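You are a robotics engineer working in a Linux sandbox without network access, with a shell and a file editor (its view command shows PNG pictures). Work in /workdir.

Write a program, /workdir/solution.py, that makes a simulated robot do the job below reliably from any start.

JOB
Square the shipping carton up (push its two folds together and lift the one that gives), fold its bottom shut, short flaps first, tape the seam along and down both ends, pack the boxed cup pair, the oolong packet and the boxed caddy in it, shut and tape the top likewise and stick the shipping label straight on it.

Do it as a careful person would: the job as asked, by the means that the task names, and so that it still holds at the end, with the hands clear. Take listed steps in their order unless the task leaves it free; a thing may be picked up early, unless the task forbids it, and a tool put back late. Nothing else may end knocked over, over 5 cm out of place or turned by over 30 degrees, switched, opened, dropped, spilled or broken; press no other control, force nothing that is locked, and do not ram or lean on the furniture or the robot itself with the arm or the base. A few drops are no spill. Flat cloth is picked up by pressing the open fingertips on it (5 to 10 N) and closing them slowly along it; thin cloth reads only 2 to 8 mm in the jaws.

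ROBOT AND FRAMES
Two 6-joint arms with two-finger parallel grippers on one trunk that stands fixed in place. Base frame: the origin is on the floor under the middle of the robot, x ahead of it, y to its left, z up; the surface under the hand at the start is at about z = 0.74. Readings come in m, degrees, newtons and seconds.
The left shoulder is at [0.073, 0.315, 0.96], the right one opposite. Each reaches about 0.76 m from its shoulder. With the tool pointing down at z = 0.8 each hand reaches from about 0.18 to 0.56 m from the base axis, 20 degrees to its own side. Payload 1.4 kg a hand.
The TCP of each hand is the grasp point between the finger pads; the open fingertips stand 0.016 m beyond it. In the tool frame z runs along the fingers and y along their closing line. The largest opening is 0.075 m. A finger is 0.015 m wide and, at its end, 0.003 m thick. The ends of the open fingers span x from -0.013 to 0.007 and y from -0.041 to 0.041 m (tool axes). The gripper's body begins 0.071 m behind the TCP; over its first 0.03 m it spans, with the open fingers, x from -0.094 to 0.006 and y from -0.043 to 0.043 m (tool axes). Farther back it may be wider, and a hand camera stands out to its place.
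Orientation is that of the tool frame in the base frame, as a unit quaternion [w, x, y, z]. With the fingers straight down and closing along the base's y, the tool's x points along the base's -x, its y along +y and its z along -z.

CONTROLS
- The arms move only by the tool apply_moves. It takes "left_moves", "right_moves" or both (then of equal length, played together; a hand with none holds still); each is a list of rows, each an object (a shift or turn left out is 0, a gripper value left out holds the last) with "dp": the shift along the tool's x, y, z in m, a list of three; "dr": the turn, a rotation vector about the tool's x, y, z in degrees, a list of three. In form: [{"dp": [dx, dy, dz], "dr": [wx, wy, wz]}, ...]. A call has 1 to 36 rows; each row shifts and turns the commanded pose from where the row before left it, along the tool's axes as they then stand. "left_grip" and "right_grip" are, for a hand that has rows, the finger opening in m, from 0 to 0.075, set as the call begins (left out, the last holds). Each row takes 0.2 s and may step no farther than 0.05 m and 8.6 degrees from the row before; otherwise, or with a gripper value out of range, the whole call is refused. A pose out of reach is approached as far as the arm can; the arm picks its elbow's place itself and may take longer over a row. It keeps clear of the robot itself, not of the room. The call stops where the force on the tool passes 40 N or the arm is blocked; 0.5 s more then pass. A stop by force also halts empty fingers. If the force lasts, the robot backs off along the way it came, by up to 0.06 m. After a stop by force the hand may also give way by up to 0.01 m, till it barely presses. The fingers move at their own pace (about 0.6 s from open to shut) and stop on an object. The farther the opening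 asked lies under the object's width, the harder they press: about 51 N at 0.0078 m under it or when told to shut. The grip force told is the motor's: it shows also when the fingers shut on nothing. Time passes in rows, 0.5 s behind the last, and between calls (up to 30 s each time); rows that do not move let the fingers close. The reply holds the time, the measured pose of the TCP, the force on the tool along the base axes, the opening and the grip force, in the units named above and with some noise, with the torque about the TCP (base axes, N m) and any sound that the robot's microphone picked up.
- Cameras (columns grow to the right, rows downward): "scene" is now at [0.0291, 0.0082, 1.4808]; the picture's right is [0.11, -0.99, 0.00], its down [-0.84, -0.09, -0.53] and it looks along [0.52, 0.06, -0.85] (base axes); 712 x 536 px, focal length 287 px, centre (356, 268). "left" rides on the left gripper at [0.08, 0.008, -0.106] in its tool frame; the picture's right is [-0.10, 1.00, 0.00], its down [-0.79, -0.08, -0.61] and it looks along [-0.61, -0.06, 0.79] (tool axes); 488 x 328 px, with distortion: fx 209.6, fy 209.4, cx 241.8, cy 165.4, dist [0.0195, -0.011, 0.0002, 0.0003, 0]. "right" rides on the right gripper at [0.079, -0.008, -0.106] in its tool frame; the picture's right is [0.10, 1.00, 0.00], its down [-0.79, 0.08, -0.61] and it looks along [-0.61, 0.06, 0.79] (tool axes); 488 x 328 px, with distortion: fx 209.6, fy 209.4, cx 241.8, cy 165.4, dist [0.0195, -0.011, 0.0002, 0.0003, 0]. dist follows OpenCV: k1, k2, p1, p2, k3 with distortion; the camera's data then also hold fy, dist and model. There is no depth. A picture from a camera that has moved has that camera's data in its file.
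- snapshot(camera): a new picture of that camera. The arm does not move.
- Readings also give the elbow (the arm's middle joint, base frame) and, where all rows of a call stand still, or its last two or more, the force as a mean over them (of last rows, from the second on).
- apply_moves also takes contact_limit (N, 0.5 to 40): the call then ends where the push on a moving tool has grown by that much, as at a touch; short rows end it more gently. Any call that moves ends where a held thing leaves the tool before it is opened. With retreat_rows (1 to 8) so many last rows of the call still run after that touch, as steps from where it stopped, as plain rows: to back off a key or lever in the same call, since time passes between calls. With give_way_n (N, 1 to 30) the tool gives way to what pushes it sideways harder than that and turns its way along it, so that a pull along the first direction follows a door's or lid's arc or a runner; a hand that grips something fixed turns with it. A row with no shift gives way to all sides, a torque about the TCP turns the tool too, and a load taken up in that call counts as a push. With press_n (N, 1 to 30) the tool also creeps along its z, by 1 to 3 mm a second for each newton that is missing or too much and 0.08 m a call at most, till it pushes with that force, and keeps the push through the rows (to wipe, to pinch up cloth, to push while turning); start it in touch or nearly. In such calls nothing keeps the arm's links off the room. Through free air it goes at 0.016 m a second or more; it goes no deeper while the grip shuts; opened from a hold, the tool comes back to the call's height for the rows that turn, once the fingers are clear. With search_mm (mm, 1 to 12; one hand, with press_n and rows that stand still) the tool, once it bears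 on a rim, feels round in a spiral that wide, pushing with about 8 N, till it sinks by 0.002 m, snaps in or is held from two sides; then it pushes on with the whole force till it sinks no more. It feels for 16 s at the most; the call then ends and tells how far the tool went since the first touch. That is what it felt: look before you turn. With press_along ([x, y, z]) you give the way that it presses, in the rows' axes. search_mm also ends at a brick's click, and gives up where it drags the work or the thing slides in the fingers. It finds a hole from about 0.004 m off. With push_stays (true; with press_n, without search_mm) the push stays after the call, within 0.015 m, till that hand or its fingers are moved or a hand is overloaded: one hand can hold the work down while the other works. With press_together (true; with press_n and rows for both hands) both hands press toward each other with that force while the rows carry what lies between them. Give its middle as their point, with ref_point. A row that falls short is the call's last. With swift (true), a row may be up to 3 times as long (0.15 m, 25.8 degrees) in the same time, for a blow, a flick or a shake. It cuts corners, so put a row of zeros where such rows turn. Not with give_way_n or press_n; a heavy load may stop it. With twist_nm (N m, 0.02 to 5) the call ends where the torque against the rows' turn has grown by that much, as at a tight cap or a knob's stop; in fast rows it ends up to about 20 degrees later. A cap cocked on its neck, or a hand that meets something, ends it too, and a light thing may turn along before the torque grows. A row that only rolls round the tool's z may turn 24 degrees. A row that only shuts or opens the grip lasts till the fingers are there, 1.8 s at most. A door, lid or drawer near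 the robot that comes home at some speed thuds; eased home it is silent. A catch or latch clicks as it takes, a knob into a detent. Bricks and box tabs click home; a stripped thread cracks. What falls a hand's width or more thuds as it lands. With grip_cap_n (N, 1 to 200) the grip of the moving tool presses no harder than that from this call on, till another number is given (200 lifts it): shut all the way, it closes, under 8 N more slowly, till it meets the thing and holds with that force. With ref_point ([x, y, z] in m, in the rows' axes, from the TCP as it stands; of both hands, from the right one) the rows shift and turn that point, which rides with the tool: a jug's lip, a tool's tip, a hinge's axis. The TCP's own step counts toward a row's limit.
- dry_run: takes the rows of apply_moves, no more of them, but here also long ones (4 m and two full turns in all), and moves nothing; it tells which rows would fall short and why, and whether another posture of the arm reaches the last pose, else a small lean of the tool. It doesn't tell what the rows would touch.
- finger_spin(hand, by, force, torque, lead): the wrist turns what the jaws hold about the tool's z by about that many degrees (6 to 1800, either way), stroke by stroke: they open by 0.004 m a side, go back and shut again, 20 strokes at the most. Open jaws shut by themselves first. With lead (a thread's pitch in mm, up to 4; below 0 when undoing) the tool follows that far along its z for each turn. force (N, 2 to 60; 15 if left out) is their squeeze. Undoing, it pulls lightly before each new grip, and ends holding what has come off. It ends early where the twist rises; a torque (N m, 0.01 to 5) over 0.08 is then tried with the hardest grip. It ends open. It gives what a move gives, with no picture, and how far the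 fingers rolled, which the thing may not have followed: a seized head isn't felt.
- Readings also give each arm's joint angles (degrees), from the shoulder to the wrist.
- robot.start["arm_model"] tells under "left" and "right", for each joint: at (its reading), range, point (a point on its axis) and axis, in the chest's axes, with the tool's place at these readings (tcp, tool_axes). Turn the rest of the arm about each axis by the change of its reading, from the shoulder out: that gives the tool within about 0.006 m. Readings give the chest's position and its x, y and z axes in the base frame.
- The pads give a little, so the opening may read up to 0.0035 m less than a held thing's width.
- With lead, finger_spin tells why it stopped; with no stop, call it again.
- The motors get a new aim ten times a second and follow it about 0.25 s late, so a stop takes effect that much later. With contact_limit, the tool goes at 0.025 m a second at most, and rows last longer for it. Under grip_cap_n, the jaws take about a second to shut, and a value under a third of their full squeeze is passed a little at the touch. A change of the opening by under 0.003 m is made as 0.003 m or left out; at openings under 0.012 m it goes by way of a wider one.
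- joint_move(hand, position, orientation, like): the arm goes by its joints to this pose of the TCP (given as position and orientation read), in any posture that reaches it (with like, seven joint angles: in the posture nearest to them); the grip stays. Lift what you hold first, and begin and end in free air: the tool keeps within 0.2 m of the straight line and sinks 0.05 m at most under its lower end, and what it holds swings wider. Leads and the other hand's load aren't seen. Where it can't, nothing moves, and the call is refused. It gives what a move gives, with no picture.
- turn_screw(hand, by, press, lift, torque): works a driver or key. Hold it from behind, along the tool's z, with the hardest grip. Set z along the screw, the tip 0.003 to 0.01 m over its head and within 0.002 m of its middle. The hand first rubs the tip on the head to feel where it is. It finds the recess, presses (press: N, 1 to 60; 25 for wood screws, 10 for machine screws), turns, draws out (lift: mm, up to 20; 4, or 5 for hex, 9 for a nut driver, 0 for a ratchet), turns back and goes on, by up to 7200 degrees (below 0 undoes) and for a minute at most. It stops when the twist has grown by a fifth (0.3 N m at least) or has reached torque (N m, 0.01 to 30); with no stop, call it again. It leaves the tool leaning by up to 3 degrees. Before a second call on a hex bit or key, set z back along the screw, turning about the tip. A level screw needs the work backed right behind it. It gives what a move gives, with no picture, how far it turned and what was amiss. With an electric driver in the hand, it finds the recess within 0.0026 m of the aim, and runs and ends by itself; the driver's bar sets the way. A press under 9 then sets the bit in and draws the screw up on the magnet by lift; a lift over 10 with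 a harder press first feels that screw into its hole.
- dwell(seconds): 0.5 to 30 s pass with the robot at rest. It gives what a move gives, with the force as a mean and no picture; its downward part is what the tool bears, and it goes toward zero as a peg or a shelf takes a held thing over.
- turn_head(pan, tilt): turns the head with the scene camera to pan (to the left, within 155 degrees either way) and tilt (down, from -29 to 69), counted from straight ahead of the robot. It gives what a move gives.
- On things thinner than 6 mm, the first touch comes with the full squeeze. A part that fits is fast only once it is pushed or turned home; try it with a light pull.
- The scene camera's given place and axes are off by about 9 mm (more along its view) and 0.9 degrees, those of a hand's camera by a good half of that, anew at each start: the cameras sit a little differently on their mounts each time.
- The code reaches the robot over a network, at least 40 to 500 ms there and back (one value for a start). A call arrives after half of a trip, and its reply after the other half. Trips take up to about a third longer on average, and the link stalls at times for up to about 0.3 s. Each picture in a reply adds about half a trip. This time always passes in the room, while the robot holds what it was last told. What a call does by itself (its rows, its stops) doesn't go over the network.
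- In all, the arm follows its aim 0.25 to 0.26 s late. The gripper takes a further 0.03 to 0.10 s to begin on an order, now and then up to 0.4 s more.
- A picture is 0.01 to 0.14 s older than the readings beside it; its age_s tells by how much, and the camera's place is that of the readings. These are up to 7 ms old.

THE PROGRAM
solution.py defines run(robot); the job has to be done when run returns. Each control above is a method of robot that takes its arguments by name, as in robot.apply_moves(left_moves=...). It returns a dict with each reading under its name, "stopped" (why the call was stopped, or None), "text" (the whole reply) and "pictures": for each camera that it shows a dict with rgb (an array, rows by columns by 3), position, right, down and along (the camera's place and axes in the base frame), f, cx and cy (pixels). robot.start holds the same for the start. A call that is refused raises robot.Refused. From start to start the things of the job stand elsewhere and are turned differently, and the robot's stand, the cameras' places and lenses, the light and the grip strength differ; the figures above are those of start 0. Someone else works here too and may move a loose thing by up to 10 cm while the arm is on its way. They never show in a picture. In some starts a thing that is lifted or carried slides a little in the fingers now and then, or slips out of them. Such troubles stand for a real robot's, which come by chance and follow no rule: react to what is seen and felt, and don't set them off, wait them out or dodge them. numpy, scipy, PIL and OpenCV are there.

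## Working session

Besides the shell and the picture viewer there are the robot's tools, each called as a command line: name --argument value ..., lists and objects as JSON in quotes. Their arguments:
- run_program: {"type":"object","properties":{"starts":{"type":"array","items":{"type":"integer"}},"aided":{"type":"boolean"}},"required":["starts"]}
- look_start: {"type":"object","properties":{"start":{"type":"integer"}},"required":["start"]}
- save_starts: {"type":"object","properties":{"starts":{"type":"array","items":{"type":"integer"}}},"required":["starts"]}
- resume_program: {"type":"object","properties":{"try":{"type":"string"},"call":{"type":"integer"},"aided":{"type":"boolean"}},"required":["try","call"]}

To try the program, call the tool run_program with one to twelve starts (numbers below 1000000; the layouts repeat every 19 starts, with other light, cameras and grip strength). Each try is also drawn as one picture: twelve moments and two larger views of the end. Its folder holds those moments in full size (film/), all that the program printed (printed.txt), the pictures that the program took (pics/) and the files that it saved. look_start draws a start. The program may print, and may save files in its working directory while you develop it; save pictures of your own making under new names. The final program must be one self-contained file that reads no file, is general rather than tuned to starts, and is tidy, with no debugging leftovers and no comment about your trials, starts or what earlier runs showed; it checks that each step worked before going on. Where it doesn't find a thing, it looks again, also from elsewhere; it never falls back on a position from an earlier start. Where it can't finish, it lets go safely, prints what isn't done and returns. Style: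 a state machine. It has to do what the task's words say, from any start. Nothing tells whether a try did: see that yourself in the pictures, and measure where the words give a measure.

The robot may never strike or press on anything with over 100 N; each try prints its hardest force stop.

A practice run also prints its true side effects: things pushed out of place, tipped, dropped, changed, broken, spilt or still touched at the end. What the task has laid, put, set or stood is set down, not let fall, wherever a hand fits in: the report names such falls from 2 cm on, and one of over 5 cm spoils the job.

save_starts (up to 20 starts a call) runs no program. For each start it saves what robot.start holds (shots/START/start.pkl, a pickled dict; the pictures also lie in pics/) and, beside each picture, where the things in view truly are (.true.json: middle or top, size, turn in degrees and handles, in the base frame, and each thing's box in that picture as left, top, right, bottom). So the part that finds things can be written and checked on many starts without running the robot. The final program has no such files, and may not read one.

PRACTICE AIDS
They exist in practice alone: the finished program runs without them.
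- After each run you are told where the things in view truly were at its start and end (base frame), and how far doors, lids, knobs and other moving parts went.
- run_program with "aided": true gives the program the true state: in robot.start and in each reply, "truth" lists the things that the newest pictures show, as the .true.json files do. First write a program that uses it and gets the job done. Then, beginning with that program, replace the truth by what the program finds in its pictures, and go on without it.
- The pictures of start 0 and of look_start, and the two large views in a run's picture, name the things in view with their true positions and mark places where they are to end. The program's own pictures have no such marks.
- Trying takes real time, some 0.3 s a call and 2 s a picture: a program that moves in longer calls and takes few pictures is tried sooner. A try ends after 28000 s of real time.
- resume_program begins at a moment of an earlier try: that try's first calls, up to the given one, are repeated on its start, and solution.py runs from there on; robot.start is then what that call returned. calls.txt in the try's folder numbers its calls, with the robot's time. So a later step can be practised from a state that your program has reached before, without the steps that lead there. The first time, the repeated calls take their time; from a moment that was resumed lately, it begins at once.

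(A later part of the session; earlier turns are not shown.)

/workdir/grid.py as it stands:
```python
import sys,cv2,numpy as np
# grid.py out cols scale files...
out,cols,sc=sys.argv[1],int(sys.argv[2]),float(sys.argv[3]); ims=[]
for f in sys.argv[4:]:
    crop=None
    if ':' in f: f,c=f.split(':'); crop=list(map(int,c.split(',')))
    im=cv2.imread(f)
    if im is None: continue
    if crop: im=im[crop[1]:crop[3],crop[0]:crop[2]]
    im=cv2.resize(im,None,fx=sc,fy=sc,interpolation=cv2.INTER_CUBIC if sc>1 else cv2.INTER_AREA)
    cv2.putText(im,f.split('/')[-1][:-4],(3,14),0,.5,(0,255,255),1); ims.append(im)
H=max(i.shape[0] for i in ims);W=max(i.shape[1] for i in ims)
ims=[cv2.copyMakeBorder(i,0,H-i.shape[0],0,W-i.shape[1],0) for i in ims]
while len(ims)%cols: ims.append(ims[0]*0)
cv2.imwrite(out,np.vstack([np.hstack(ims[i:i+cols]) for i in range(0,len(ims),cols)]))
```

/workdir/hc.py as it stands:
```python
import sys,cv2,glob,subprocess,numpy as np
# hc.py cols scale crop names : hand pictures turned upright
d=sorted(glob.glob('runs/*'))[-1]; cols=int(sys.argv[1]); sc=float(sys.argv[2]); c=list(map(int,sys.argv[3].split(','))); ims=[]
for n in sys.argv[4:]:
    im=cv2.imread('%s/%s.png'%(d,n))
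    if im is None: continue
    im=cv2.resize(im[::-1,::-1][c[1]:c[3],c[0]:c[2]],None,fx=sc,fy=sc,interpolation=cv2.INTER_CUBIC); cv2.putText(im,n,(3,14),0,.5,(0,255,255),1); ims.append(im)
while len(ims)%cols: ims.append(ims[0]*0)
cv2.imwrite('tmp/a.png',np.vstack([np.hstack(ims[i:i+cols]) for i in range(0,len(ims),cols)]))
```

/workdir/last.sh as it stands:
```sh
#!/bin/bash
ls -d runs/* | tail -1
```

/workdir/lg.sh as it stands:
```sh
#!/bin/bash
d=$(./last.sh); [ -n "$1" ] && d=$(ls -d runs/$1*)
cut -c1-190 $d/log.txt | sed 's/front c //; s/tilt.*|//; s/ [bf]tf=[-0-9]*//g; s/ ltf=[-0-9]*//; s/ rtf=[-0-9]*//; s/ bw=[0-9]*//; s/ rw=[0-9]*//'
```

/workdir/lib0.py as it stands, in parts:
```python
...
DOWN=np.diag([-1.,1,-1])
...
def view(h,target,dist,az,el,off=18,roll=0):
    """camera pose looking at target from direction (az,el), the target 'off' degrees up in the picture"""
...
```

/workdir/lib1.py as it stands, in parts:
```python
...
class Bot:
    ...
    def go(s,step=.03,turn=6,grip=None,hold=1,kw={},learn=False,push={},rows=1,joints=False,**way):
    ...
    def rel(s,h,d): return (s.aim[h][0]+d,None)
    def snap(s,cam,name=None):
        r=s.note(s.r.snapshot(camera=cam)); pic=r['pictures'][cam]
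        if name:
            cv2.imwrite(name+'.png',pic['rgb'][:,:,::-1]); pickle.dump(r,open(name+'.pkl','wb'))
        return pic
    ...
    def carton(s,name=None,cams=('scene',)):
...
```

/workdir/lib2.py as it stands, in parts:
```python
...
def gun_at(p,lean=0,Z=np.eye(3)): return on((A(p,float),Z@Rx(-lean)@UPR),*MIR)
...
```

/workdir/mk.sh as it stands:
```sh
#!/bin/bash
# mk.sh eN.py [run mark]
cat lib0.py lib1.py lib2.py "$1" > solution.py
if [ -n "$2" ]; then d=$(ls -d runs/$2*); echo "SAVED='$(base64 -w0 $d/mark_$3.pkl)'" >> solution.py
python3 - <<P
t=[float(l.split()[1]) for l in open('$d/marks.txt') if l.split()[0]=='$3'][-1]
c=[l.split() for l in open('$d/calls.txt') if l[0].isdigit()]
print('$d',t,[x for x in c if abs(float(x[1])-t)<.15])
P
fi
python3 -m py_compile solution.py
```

View /workdir/tmp/a.png

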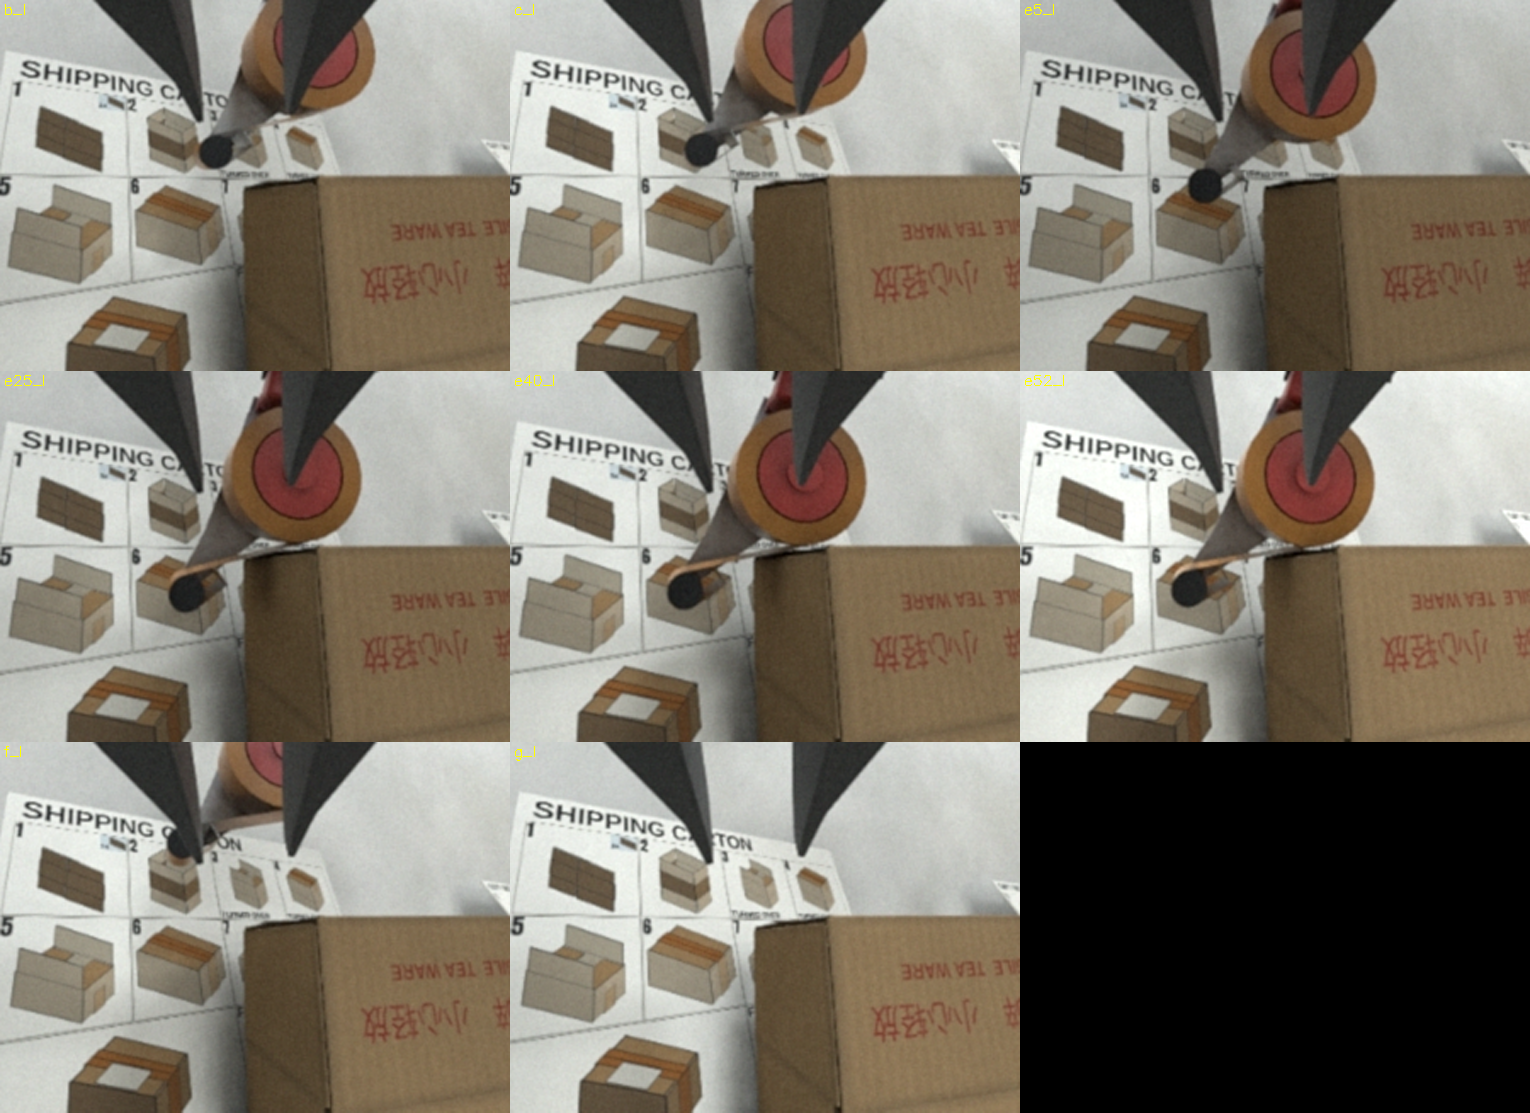

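```bash
cd /workdir && cat > e24.py <<'E'
def run(robot):
    b=Bot(robot); C,Z=b.v['CZ']; W=4.5
    G=lambda u,z,lean=0: gun_at(C+Z@[0,u,z],lean,Z)
    b.go(step=.01,left=b.rel('left',[0,.01,.04]),push={'left':[0,0,0]})
    b.go(joints=True,left=view('left',C+Z@[0,.03,0],.27,150,8,24,0))
    b.go(step=.008,right=G(.03,.0175))
    for l in range(-5,-46,-5):
        r=b.go(turn=2,right=G(.03,.0175,l)); b.snap('left','l%d'%-l)
        if 'snap' in r['text']: break
    b.go(step=.008,right=[G(.03,.05,l),G(.03,.06,0)],push={'right':[0,0,W]}); b.snap('left','m')
    b.go(joints=True,left=([.3,.35,1.0],DOWN),right=G(-.2,.06)); b.carton('n')
    b.go(joints=True,right=G(-.3,.06)); b.snap('scene','o')
E
./mk.sh e24.py 036 a
```

```text
runs/036_start2 224.5 [['185', '224.5', 's', 'apply_moves'], ['186', '224.6', 's', 'snapshot']]
```

resume_program --try "036_start2" --call 186 --aided true

```text
start 2: the program ran to its end; ended at 258 s after 27 calls; force stops 0; side effects: pc gun is still touched; picture: runs/040_start2/film.png
truly, at the start (base frame, m): shipping carton middle [0.451, 0.109, 0.742], turned -90.0 degrees; boxed cup pair middle [0.312, 0.384, 0.759], turned -35.0 degrees; shipping carton inside top [0.408, 0.109, 0.813], turned -90.0 degrees; oolong packet middle [0.453, 0.318, 0.757], turned 132.0 degrees; boxed caddy middle [0.554, 0.417, 0.76], turned -129.0 degrees; shipping label middle [0.628, -0.335, 0.815], turned -90.0 degrees; shipping carton back bottom flap middle [0.366, -0.03, 0.751], turned to 0.0 degrees (shut 90.0, open 0.0); millstone lid middle [0.345, 0.51, 0.752], turned 90.0 degrees; shipping carton back wall middle [0.45, -0.031, 0.751], turned to 178.0 degrees (shut 90.0, open 0.0); shipping carton front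 bottom flap middle [0.367, 0.109, 0.742], turned to 0.0 degrees (shut 90.0, open 0.0); millstone bowl middle [0.475, 0.524, 0.771], turned -30.0 degrees; shipping carton left bottom flap middle [0.371, 0.14, 0.748], turned to 0.0 degrees (shut 90.0, open 0.0); shipping carton left wall middle [0.451, 0.139, 0.748], turned to 2.0 degrees (shut 90.0, open 0.0); infuser basket middle [0.335, 0.6, 0.758], turned 90.0 degrees; shipping carton back top flap middle [0.534, -0.031, 0.751], turned to 0.0 degrees (shut 90.0, open 0.0); shipping carton left top flap middle [0.531, 0.139, 0.748], turned to 0.0 degrees (shut 90.0, open 0.0)
truly, at the end (base frame, m): shipping carton middle [0.417, 0.012, 0.859], turned -106.0 degrees; boxed cup pair middle [0.312, 0.384, 0.759], turned -35.0 degrees; shipping carton inside top [0.486, -0.007, 0.901], turned -106.0 degrees; oolong packet middle [0.453, 0.318, 0.757], turned 132.0 degrees; boxed caddy middle [0.554, 0.417, 0.76], turned -129.0 degrees; shipping label middle [0.628, -0.335, 0.815], turned -90.0 degrees; red tape gun middle [0.39, -0.345, 1.119], turned 7.0 degrees; millstone lid middle [0.345, 0.51, 0.752], turned 90.0 degrees; millstone bowl middle [0.475, 0.524, 0.771], turned -30.0 degrees; infuser basket middle [0.335, 0.6, 0.758], turned 90.0 degrees; shipping carton left wall middle [0.514, 0.094, 0.859], turned to 92.5 degrees (shut 90.0, open 0.0); shipping carton left bottom flap middle [0.506, 0.059, 0.903], turned to 90.0 degrees (shut 90.0, open 0.0); shipping carton right bottom flap middle [0.467, -0.067, 0.903], turned to 90.0 degrees (shut 90.0, open 0.0); shipping carton front bottom flap middle [0.451, 0.003, 0.907], turned to 90.3 degrees (shut 90.0, open 0.0); shipping carton right wall middle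 [0.459, -0.102, 0.859], turned to 92.5 degrees (shut 90.0, open 0.0); crank handle middle [0.335, 0.679, 0.77], turned 90.0 degrees
truly, parts that move: shipping carton back bottom flap turns from 90 (shut) to 0 (open) degrees: 0 at the start, 0 to 89.8 on the way, 89.8 at the end; shipping carton back wall turns from 90 (shut) to 0 (open) degrees: 178 at the start, 87.4 to 178 on the way, 87.5 at the end; shipping carton front bottom flap turns from 90 (shut) to 0 (open) degrees: 0 at the start, 0 to 90.4 on the way, 90.3 at the end; shipping carton left bottom flap turns from 90 (shut) to 0 (open) degrees: 0 at the start, 0 to 90 on the way, 90 at the end; shipping carton left wall turns from 90 (shut) to 0 (open) degrees: 2 at the start, 2 to 92.6 on the way, 92.5 at the end; shipping carton back top flap turns from 90 (shut) to 0 (open) degrees: 0 at the start, 0 to 0 on the way, 0 at the end; shipping carton left top flap turns from 90 (shut) to 0 (open) degrees: 0 at the start, 0 to 1 on the way, 1 at the end; shipping carton right bottom flap turns from 90 (shut) to 0 (open) degrees: 90 at the start, 90 to 90 on the way, 90 at the end
```

```bash
cd /workdir && ./lg.sh | tail -20; python3 hc.py 4 1.7 140,130,380,300 l5 l10 l15 l20 l25 l30 l35 l40 l45 m 2>/dev/null; python3 grid.py tmp/b.png 1 3 $(./last.sh)/o.png:320,170,500,330;  python3 grid.py tmp/a.png 2 1 tmp/a.png tmp/b.png
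```

```text
t226.6 l [0.4973 0.0673 0.964 ] e [ 0 -3  4] [ 0.  -0.7 -0.9] F [-0.9  0.2 -1.1] w 0.035
t230.7 l [0.372  0.0896 0.9815] e [-2 -1  5] [ 0.4  0.1 -0.9] F [ 2.2 -0.7 -0.2] w 0.035
  >> heard: rip, rip
t232.9 r [ 0.4925 -0.0187  1.1139] e [ 1 -6 -4] [-1.7  0.9 -1.2] F [-2.5 -3.7  3.1] w 0.0217
t234.3 r [ 0.4877 -0.0359  1.1108] e [ 1 -7 -3] [-1.5  0.7 -1.4] F [0.8 1.5 5.1] w 0.0217
t235.7 r [ 0.4831 -0.0514  1.1055] e [ 1 -6 -3] [-1.2  0.7 -1.3] F [1.9 1.4 5.1] w 0.0217
t237.2 r [ 0.4782 -0.0667  1.0985] e [ 0 -6 -4] [-1.3  0.8 -1. ] F [1.5 0.3 4.2] w 0.0217
t238.7 r [ 0.4731 -0.0813  1.0903] e [ 0 -6 -4] [-1.3  0.9 -1.2] F [1.  0.8 4.3] w 0.0217
t240.1 r [ 0.4693 -0.0952  1.0812] e [ 0 -5 -4] [-1.3  1.  -0.9] F [0.5 1.8 4.2] w 0.0217
t241.6 r [ 0.4649 -0.1087  1.0697] e [-1 -6 -5] [-1.   0.9 -1.1] F [1.3 2.  3.7] w 0.0217
t243.1 r [ 0.4609 -0.121   1.0579] e [-1 -5 -5] [-1.1  0.9 -1. ] F [1.  0.3 3.2] w 0.0217
t244.5 r [ 0.4574 -0.1324  1.0454] e [-1 -5 -4] [-1.2  1.2 -1. ] F [1.8 1.1 2.8] w 0.0217
t246.0 r [ 0.4533 -0.1412  1.0421] e [-3 -4  6] [-2.8 -0.1 -0.1] F [-1.4  2.1  8.5] w 0.0217
t251.9 r [ 0.4946 -0.0144  1.1665] e [ 3 -2  6] [ 2.3 -1.5 -0.7] F [-1.3 -4.2 -7.1] w 0.0217
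  >> heard: snap
t256.2 l [0.3028 0.3506 1.002 ] e [3 1 2] [ 0.3  0.2 -0.5] F [-2.1 -1.6 -1. ] w 0.035
t256.2 r [ 0.4278 -0.2351  1.1741] e [ 0 -1 14] [ 1.5 -2.4 -0.9] F [ 1.4  1.1 -2.3] w 0.0217
   CARTON n [0.417, 0.012, 0.859] yaw -106.0  bbf=89 fbf=90 lbf=90 lw=92 rbf=90
t257.9 r [ 0.3985 -0.331   1.1758] e [-2 -1 16] [ 0.2 -2.7 -1.2] F [ 1.5  0.9 -2.8] w 0.0217
```

View /workdir/tmp/a.png

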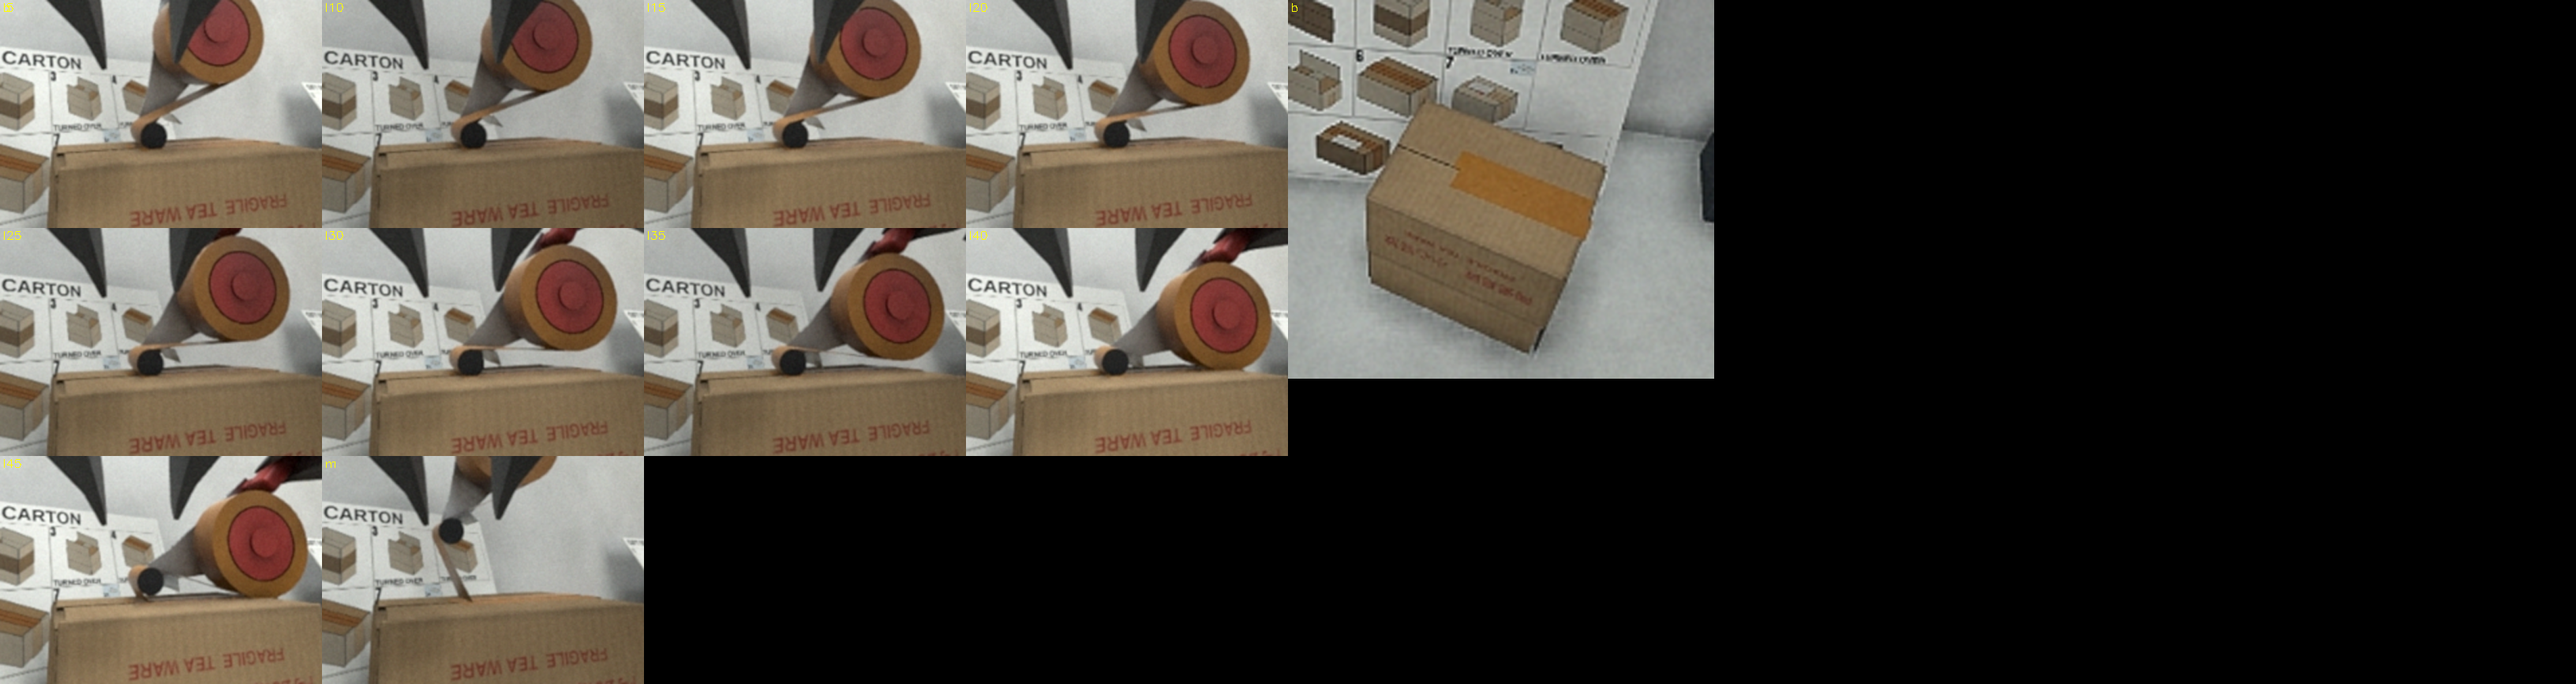

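```bash
cd /workdir && ls && cat lib0.py && cat lib1.py
```

```text
__pycache__
e1.py
e10.py
e11.py
e12.py
e13.py
e14.py
e15.py
e16.py
e17.py
e18.py
e19.py
e2.py
e20.py
e21.py
e22.py
e23.py
e24.py
e3.py
e4.py
e5.py
e6.py
e7.py
e8.py
e9.py
grid.py
hc.py
kin.py
last.sh
lg.sh
lib0.py
lib1.py
lib2.py
mk.sh
pics
rect.py
runs
shots
show.sh
solution.py
start0
t.py
tmp
import math, json, pickle, re
import numpy as np
import cv2
from scipy.spatial.transform import Rotation as Rot
np.set_printoptions(precision=4, suppress=True, linewidth=170)
A=np.array
def Rx(d): return Rot.from_euler('x',d,degrees=True).as_matrix()
def Ry(d): return Rot.from_euler('y',d,degrees=True).as_matrix()
def Rz(d): return Rot.from_euler('z',d,degrees=True).as_matrix()
def unit(v):
    v=np.asarray(v,float); return v/np.linalg.norm(v)
def q2R(q): return Rot.from_quat([q[1],q[2],q[3],q[0]]).as_matrix()
def R2q(R):
    q=Rot.from_matrix(R).as_quat(); return [float(q[3]),float(q[0]),float(q[1]),float(q[2])]
def rvec(R): return Rot.from_matrix(R).as_rotvec(degrees=True)
def rmat(v): return Rot.from_rotvec(v,degrees=True).as_matrix()
DOWN=np.diag([-1.,1,-1])
SIDE={'left':1,'right':-1}
LIM=A([[-148,173],[-88,118],[2,175],[-88,88],[2,178],[-118,118]],float)
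def fk(h,q,full=False):
    s=SIDE[h]
    R=Rz(-s*q[0]); p=A([.06,.3*s,.96])+R@[.02,0,0]; pts=[p]
    R=R@Ry(q[1]); p=p+R@[0,0,.264]; pts.append(p)
    R=R@Ry(q[2]); p=p+R@[-.06,0,.245]; pts.append(p)
    R=R@Ry(q[3]); p=p+R@[0,0,.074]; pts.append(p)
    R=R@Rx(-s*q[4])@Ry(q[5])@Rx(90*s)
    p=p+R@[.044,0,.1663]; pts.append(p)
    return (p,R,pts) if full else (p,R)
def ik(h,p,R):
    s=SIDE[h]
    w=np.asarray(p)-R@[.044,0,.1663]-[.06,.3*s,.96]
    az=math.degrees(math.atan2(w[1],w[0]))
    M=Rz(-az)@R@Rx(-90*s)
    b=math.degrees(math.acos(np.clip(M[1,1],-1,1)))
    sg=-s
    a=math.degrees(math.atan2(sg*M[0,1],sg*M[2,1])); c=math.degrees(math.atan2(sg*M[1,0],-sg*M[1,2]))
    if a<-60: a+=360
    r=math.hypot(w[0],w[1])-.02-.074*math.sin(math.radians(a)); z=w[2]-.074*math.cos(math.radians(a))
    l1,l2=.264,math.hypot(.06,.245); d=math.hypot(r,z)
    ce=(d*d-l1*l1-l2*l2)/(2*l1*l2)
    e=math.acos(np.clip(ce,-1,1))
    q2=math.degrees(math.atan2(r,z)-math.atan2(l2*math.sin(e),l1+l2*math.cos(e)))
    q3=math.degrees(e+math.atan2(.06,.245))
    q=A([-s*az,q2,q3,a-q2-q3,b,c])
    m=min((q-LIM[:,0]).min(),(LIM[:,1]-q).min(),(l1+l2-d)*1000)
    return q,m
def look_R(h,along,up=(0,0,1)):
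    s=SIDE[h]
    Ct=A([[-.1*s,1,0],[-.79,-.08*s,-.61],[-.61,-.06*s,.79]]).T
    u,_,vt=np.linalg.svd(Ct); Ct=u@vt
    z=unit(along); x=unit(np.cross(z,up)); y=np.cross(z,x)
    return np.column_stack([x,y,z])@Ct.T
def look_pose(h,eye,target,up=None):
    d=A(target,float)-eye
    R=look_R(h,d,(0,0,-1) if up is None else up)
    return A(eye)-R@[.08,.008*SIDE[h],-.106],R
def view(h,target,dist,az,el,off=18,roll=0):
    """camera pose looking at target from direction (az,el), the target 'off' degrees up in the picture"""
    d=-A([math.cos(math.radians(el))*math.cos(math.radians(az)),math.cos(math.radians(el))*math.sin(math.radians(az)),math.sin(math.radians(el))])
    eye=A(target)-dist*d
    s=SIDE[h]
    Ct=A([[-.1*s,1,0],[-.79,-.08*s,-.61],[-.61,-.06*s,.79]]).T
    u,_,vt=np.linalg.svd(Ct); Ct=u@vt
    x=A([math.sin(math.radians(az)),-math.cos(math.radians(az)),0]); y=np.cross(d,x)
    R=np.column_stack([x,y,d])@Rz(roll)@Rx(-off)@Ct.T
    return eye-R@[.08,.008*s,-.106],R
class Cam:
    def __init__(s,pic):
        s.p=A(pic['position'],float); R=np.column_stack([pic['right'],pic['down'],pic['along']]).astype(float)
        u,_,vt=np.linalg.svd(R); s.R=u@vt
        s.K=A([[pic['f'],0,pic['cx']],[0,pic.get('fy',pic['f']),pic['cy']],[0,0,1.]]); s.d=A(pic.get('dist',[0.]*5),float); s.rgb=pic.get('rgb')
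    def proj(s,P):
        c=(np.atleast_2d(P)-s.p)@s.R; x=c[:,:2]/c[:,2:]; r2=(x*x).sum(1,keepdims=True)
        x=x*(1+s.d[0]*r2+s.d[1]*r2*r2)
        return x*[s.K[0,0],s.K[1,1]]+s.K[:2,2]
    def ray(s,uv):
        x=cv2.undistortPoints(A(uv,float).reshape(-1,1,2),s.K,s.d)[:,0]
        return np.c_[x,np.ones(len(x))]@s.R.T
    def onz(s,uv,z):
        d=s.ray(uv); return s.p+d*((z-s.p[2])/d[:,2:])
    def moved(s,x):
        import copy
        c=copy.copy(s); c.p=s.p+x[:3]; c.R=rmat(x[3:6])@s.R; return c
def corners(t):
    return A(t['centre'])+A([[i,j,k] for i in(-.5,.5) for j in(-.5,.5) for k in(-.5,.5)])*t['size']@Rz(t['yaw']).T
def jac(h,q):
    """columns: m per degree, degrees per degree"""
    p,R=fk(h,q); J=np.zeros((6,6))
    for j in range(6):
        d=np.zeros(6); d[j]=.01; p2,R2=fk(h,q+d); J[:3,j]=(p2-p)/.01; J[3:,j]=rvec(R2@R.T)/.01
    return J
HANDS=('left','right')
_LOG=open('log.txt','w')
def log(*a): print(*a,file=_LOG,flush=True)
TIP=A([-.003,0,.016])
def tip(p,R,t=TIP): return (A(p,float)-R@t,R)
KP=A([80,80,80,10,10,10.])
class Bot:
    def __init__(s,robot):
        s.r=robot; s.last=robot.start; s.truth={}; s.note(robot.start); s.quiet=False
        s.cmd={}; s.aim={}; s.lead={}; s.trim={}; s.band={}; s.push={}; s.at={h:TIP for h in HANDS}
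        for h in HANDS:
            s.sync(h); s.trim[h]=np.zeros(6); s.band[h]=A([.35,1.3,.95,.9,.85,.85])
        s.v={}
        if globals().get('SAVED'):
            import base64
            s.__dict__.update(pickle.loads(base64.b64decode(SAVED)))
    def mark(s,name):
        pickle.dump({k:v for k,v in s.__dict__.items() if k not in('r','last')},open('mark_%s.pkl'%name,'wb'))
        open('marks.txt','a').write('%s %.3f\n'%(name,s.last['time'])); log('MARK',name,s.last['time'])
    def sync(s,h):
        s.cmd[h]=s.pose(h); s.aim[h]=s.pose(h); s.lead[h]=np.zeros(6); s.push[h]=np.zeros(3)
    def note(s,r):
        s.last={**s.last,**r}
        for l in r['text'].split('\n'):
            if not l.startswith(('time','left_','right_','chest','head pan','left joints allow','right joints allow','pictures','taken','stops so')) and l.strip(): log('  >>',l)
        for t in r.get('truth',[]) or []: s.truth[t['name']]=t
        return r
    def pose(s,h):
        return A(s.last[h+'_position']),q2R(s.last[h+'_orientation'])
    def force(s,h): return A(s.last[h+'_ft_force'])
    def q(s,h): return np.delete(s.last[h+'_joint angles'],2)
    def interp(s,a,b,n):
        v=rvec(a[1].T@b[1])
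        return [(a[0]+(b[0]-a[0])*k/n,a[1]@rmat(v*k/n)) for k in range(1,n+1)]
    def nsteps(s,a,b,step,turn):
        return max(1,int(math.ceil(max(np.linalg.norm(b[0]-a[0])/step,np.linalg.norm(rvec(a[1].T@b[1]))/turn))))
    def play(s,paths,grip=None,push={},hold=0,**kw):
        out={h:[] for h in paths}; prev={h:s.cmd[h] for h in paths}; qs={h:ik(h,*s.aim[h])[0] for h in paths}; moved={}
        N=len(next(iter(paths.values())))
        for k in range(N):
            nx={}
            for h,path in paths.items():
                q,m=ik(h,*path[k]); dq=q-qs[h]; qs[h]=q
                if m<-1.5: raise RuntimeError('IK %s %d %s %s %.1f'%(h,k,path[k][0],q,m))
                s.lead[h]+=(np.sign(dq)-s.lead[h])*np.minimum(1,np.abs(dq)/.12)
                F=s.push[h]+(A(push.get(h,s.push[h]))-s.push[h])*min(1,(k+1)/max(1,N-hold)); ff=0
                if F.any():
                    J=jac(h,q); J[:3]*=180/np.pi; ff=np.degrees(J.T@np.r_[F,np.cross(path[k][1]@s.at[h],F)]/KP)
                nx[h]=fk(h,np.clip(q+ff+s.lead[h]*s.band[h]+s.trim[h],LIM[:,0]+.5,LIM[:,1]-.5))
            n=max(s.nsteps(prev[h],nx[h],.049,8.5) for h in paths)
            for h in paths: out[h]+=s.interp(prev[h],nx[h],n); prev[h]=nx[h]
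        for h in paths: s.aim[h]=paths[h][-1]; s.push[h]=A(push.get(h,s.push[h]),float)
        s.cut=False; s.slip=False; n=len(next(iter(out.values())))
        if not kw:
            for h in HANDS: out.setdefault(h,[s.cmd[h]]*n)
        while n:
            size=int(math.ceil(n/math.ceil(n/36))); args=dict(kw)
            for h,path in out.items():
                rows=[]; p0,R0=s.cmd[h]
                for p,R in path[:size]:
                    rows.append({'dp':[float(x) for x in R0.T@(p-p0)],'dr':[float(x) for x in rvec(R0.T@R)]}); p0,R0=p,R
                args[h+'_moves']=rows; s.cmd[h]=(p0,R0)
                if grip and h in grip: args[h+'_grip']=grip[h]
            r=s.note(s.r.apply_moves(**args))
            if r['stopped'] and 'held thing' in r['stopped']:
                s.slip=True; k=min(size,int(re.search(r'stopped in row (\d+)',r['text']).group(1)))-1
                m=max(s.nsteps(s.pose(h),out[h][k],.02,5) for h in out)
                for h in out: s.cmd[h]=s.pose(h); out[h]=s.interp(s.cmd[h],out[h][k],m)+out[h][k+1:]
            elif r['stopped'] or 'out of reach' in r['text']:
                for h in out: s.sync(h)
                s.cut=True
                break
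            else: out={h:out[h][size:] for h in out}
            n=len(next(iter(out.values())))
        return r
    def go(s,step=.03,turn=6,grip=None,hold=1,kw={},learn=False,push={},rows=1,joints=False,**way):
        way={h:(w if isinstance(w,list) else [w]) for h,w in way.items()}
        cur={h:s.aim[h] for h in way}; paths={h:[] for h in way}
        for k in range(max(len(w) for w in way.values())):
            tg={}
            for h,w in way.items():
                p,R=w[min(k,len(w)-1)]
                tg[h]=(cur[h][0] if p is None else A(p,float),cur[h][1] if R is None else R)
            n=max(rows,*[s.nsteps(cur[h],tg[h],step,turn) for h in way])
            qq={h:(ik(h,*cur[h])[0],ik(h,*tg[h])[0]) for h in way}
            if joints: n=max(n,*[int(np.abs(b-a).max()/turn)+1 for a,b in qq.values()])
            for h in way:
                seg=s.interp(cur[h],tg[h],n); cur[h]=tg[h]; a,b=qq[h]
                paths[h]+=[(p,fk(h,a+(b-a)*(i+1)/n)[1]) for i,(p,R) in enumerate(seg)] if joints else seg
        for h in way: paths[h]+=[cur[h]]*hold
        r=s.play(paths,grip,push,hold,**kw)
        for h in way:
            if not s.quiet: s.show(h)
            if learn and not s.cut: s.learn(h)
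        return r
    def learn(s,h,gain=.5):
        e=np.clip(ik(h,*s.aim[h])[0]-ik(h,*s.pose(h))[0],-3,3)
        s.trim[h]+=gain*e*np.abs(s.lead[h])
    def settle(s,*hs):
        for h in hs:
            e=ik(h,*s.aim[h])[0]-ik(h,*s.pose(h))[0]
            big=np.abs(e)>A([.15,.35,.2,.3,.3,.3])
            same=e*s.lead[h]>0
            s.trim[h]+=np.where(big,np.where(same,1,.5)*e,0); s.lead[h]=np.where(big,np.sign(e),s.lead[h])
        s.go(**{h:(None,None) for h in hs})
    def show(s,h):
        p,R=s.pose(h); c=s.aim[h]
        log('t%.1f'%s.last['time'],h[0],p,'e',np.round((p-c[0])*1000).astype(int),np.round(rvec(R@c[1].T),1),'F',s.force(h),'w',s.last[h+'_width'])
    def rel(s,h,d): return (s.aim[h][0]+d,None)
    def snap(s,cam,name=None):
        r=s.note(s.r.snapshot(camera=cam)); pic=r['pictures'][cam]
        if name:
            cv2.imwrite(name+'.png',pic['rgb'][:,:,::-1]); pickle.dump(r,open(name+'.pkl','wb'))
        return pic
    def dump(s,key='carton'):
        for n,t in s.truth.items():
            if key in n: log('   ',n,{k:v for k,v in t.items() if k not in('name','box','moves','shut_open')})
    def carton(s,name=None,cams=('scene',)):
        s.truth={}
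        for c in cams: s.snap(c,name and name+'_'+c[0])
        t=s.truth; o=''
        if 'shipping carton' in t: c=t['shipping carton']; o+='front c %s yaw %s tilt %s |'%(c['centre'],c['yaw'],c['tilt'])
        if 'shipping carton inside' in t: c=t['shipping carton inside']; o+='in %s %s |'%(c['top'],c['yaw'])
        for n in sorted(t):
            if n.startswith('shipping carton ') and 'now' in t[n]: o+=' %s=%d'%(''.join(w[0] for w in n.split()[2:]),t[n]['now'])
        log('   CARTON',name,o)
```

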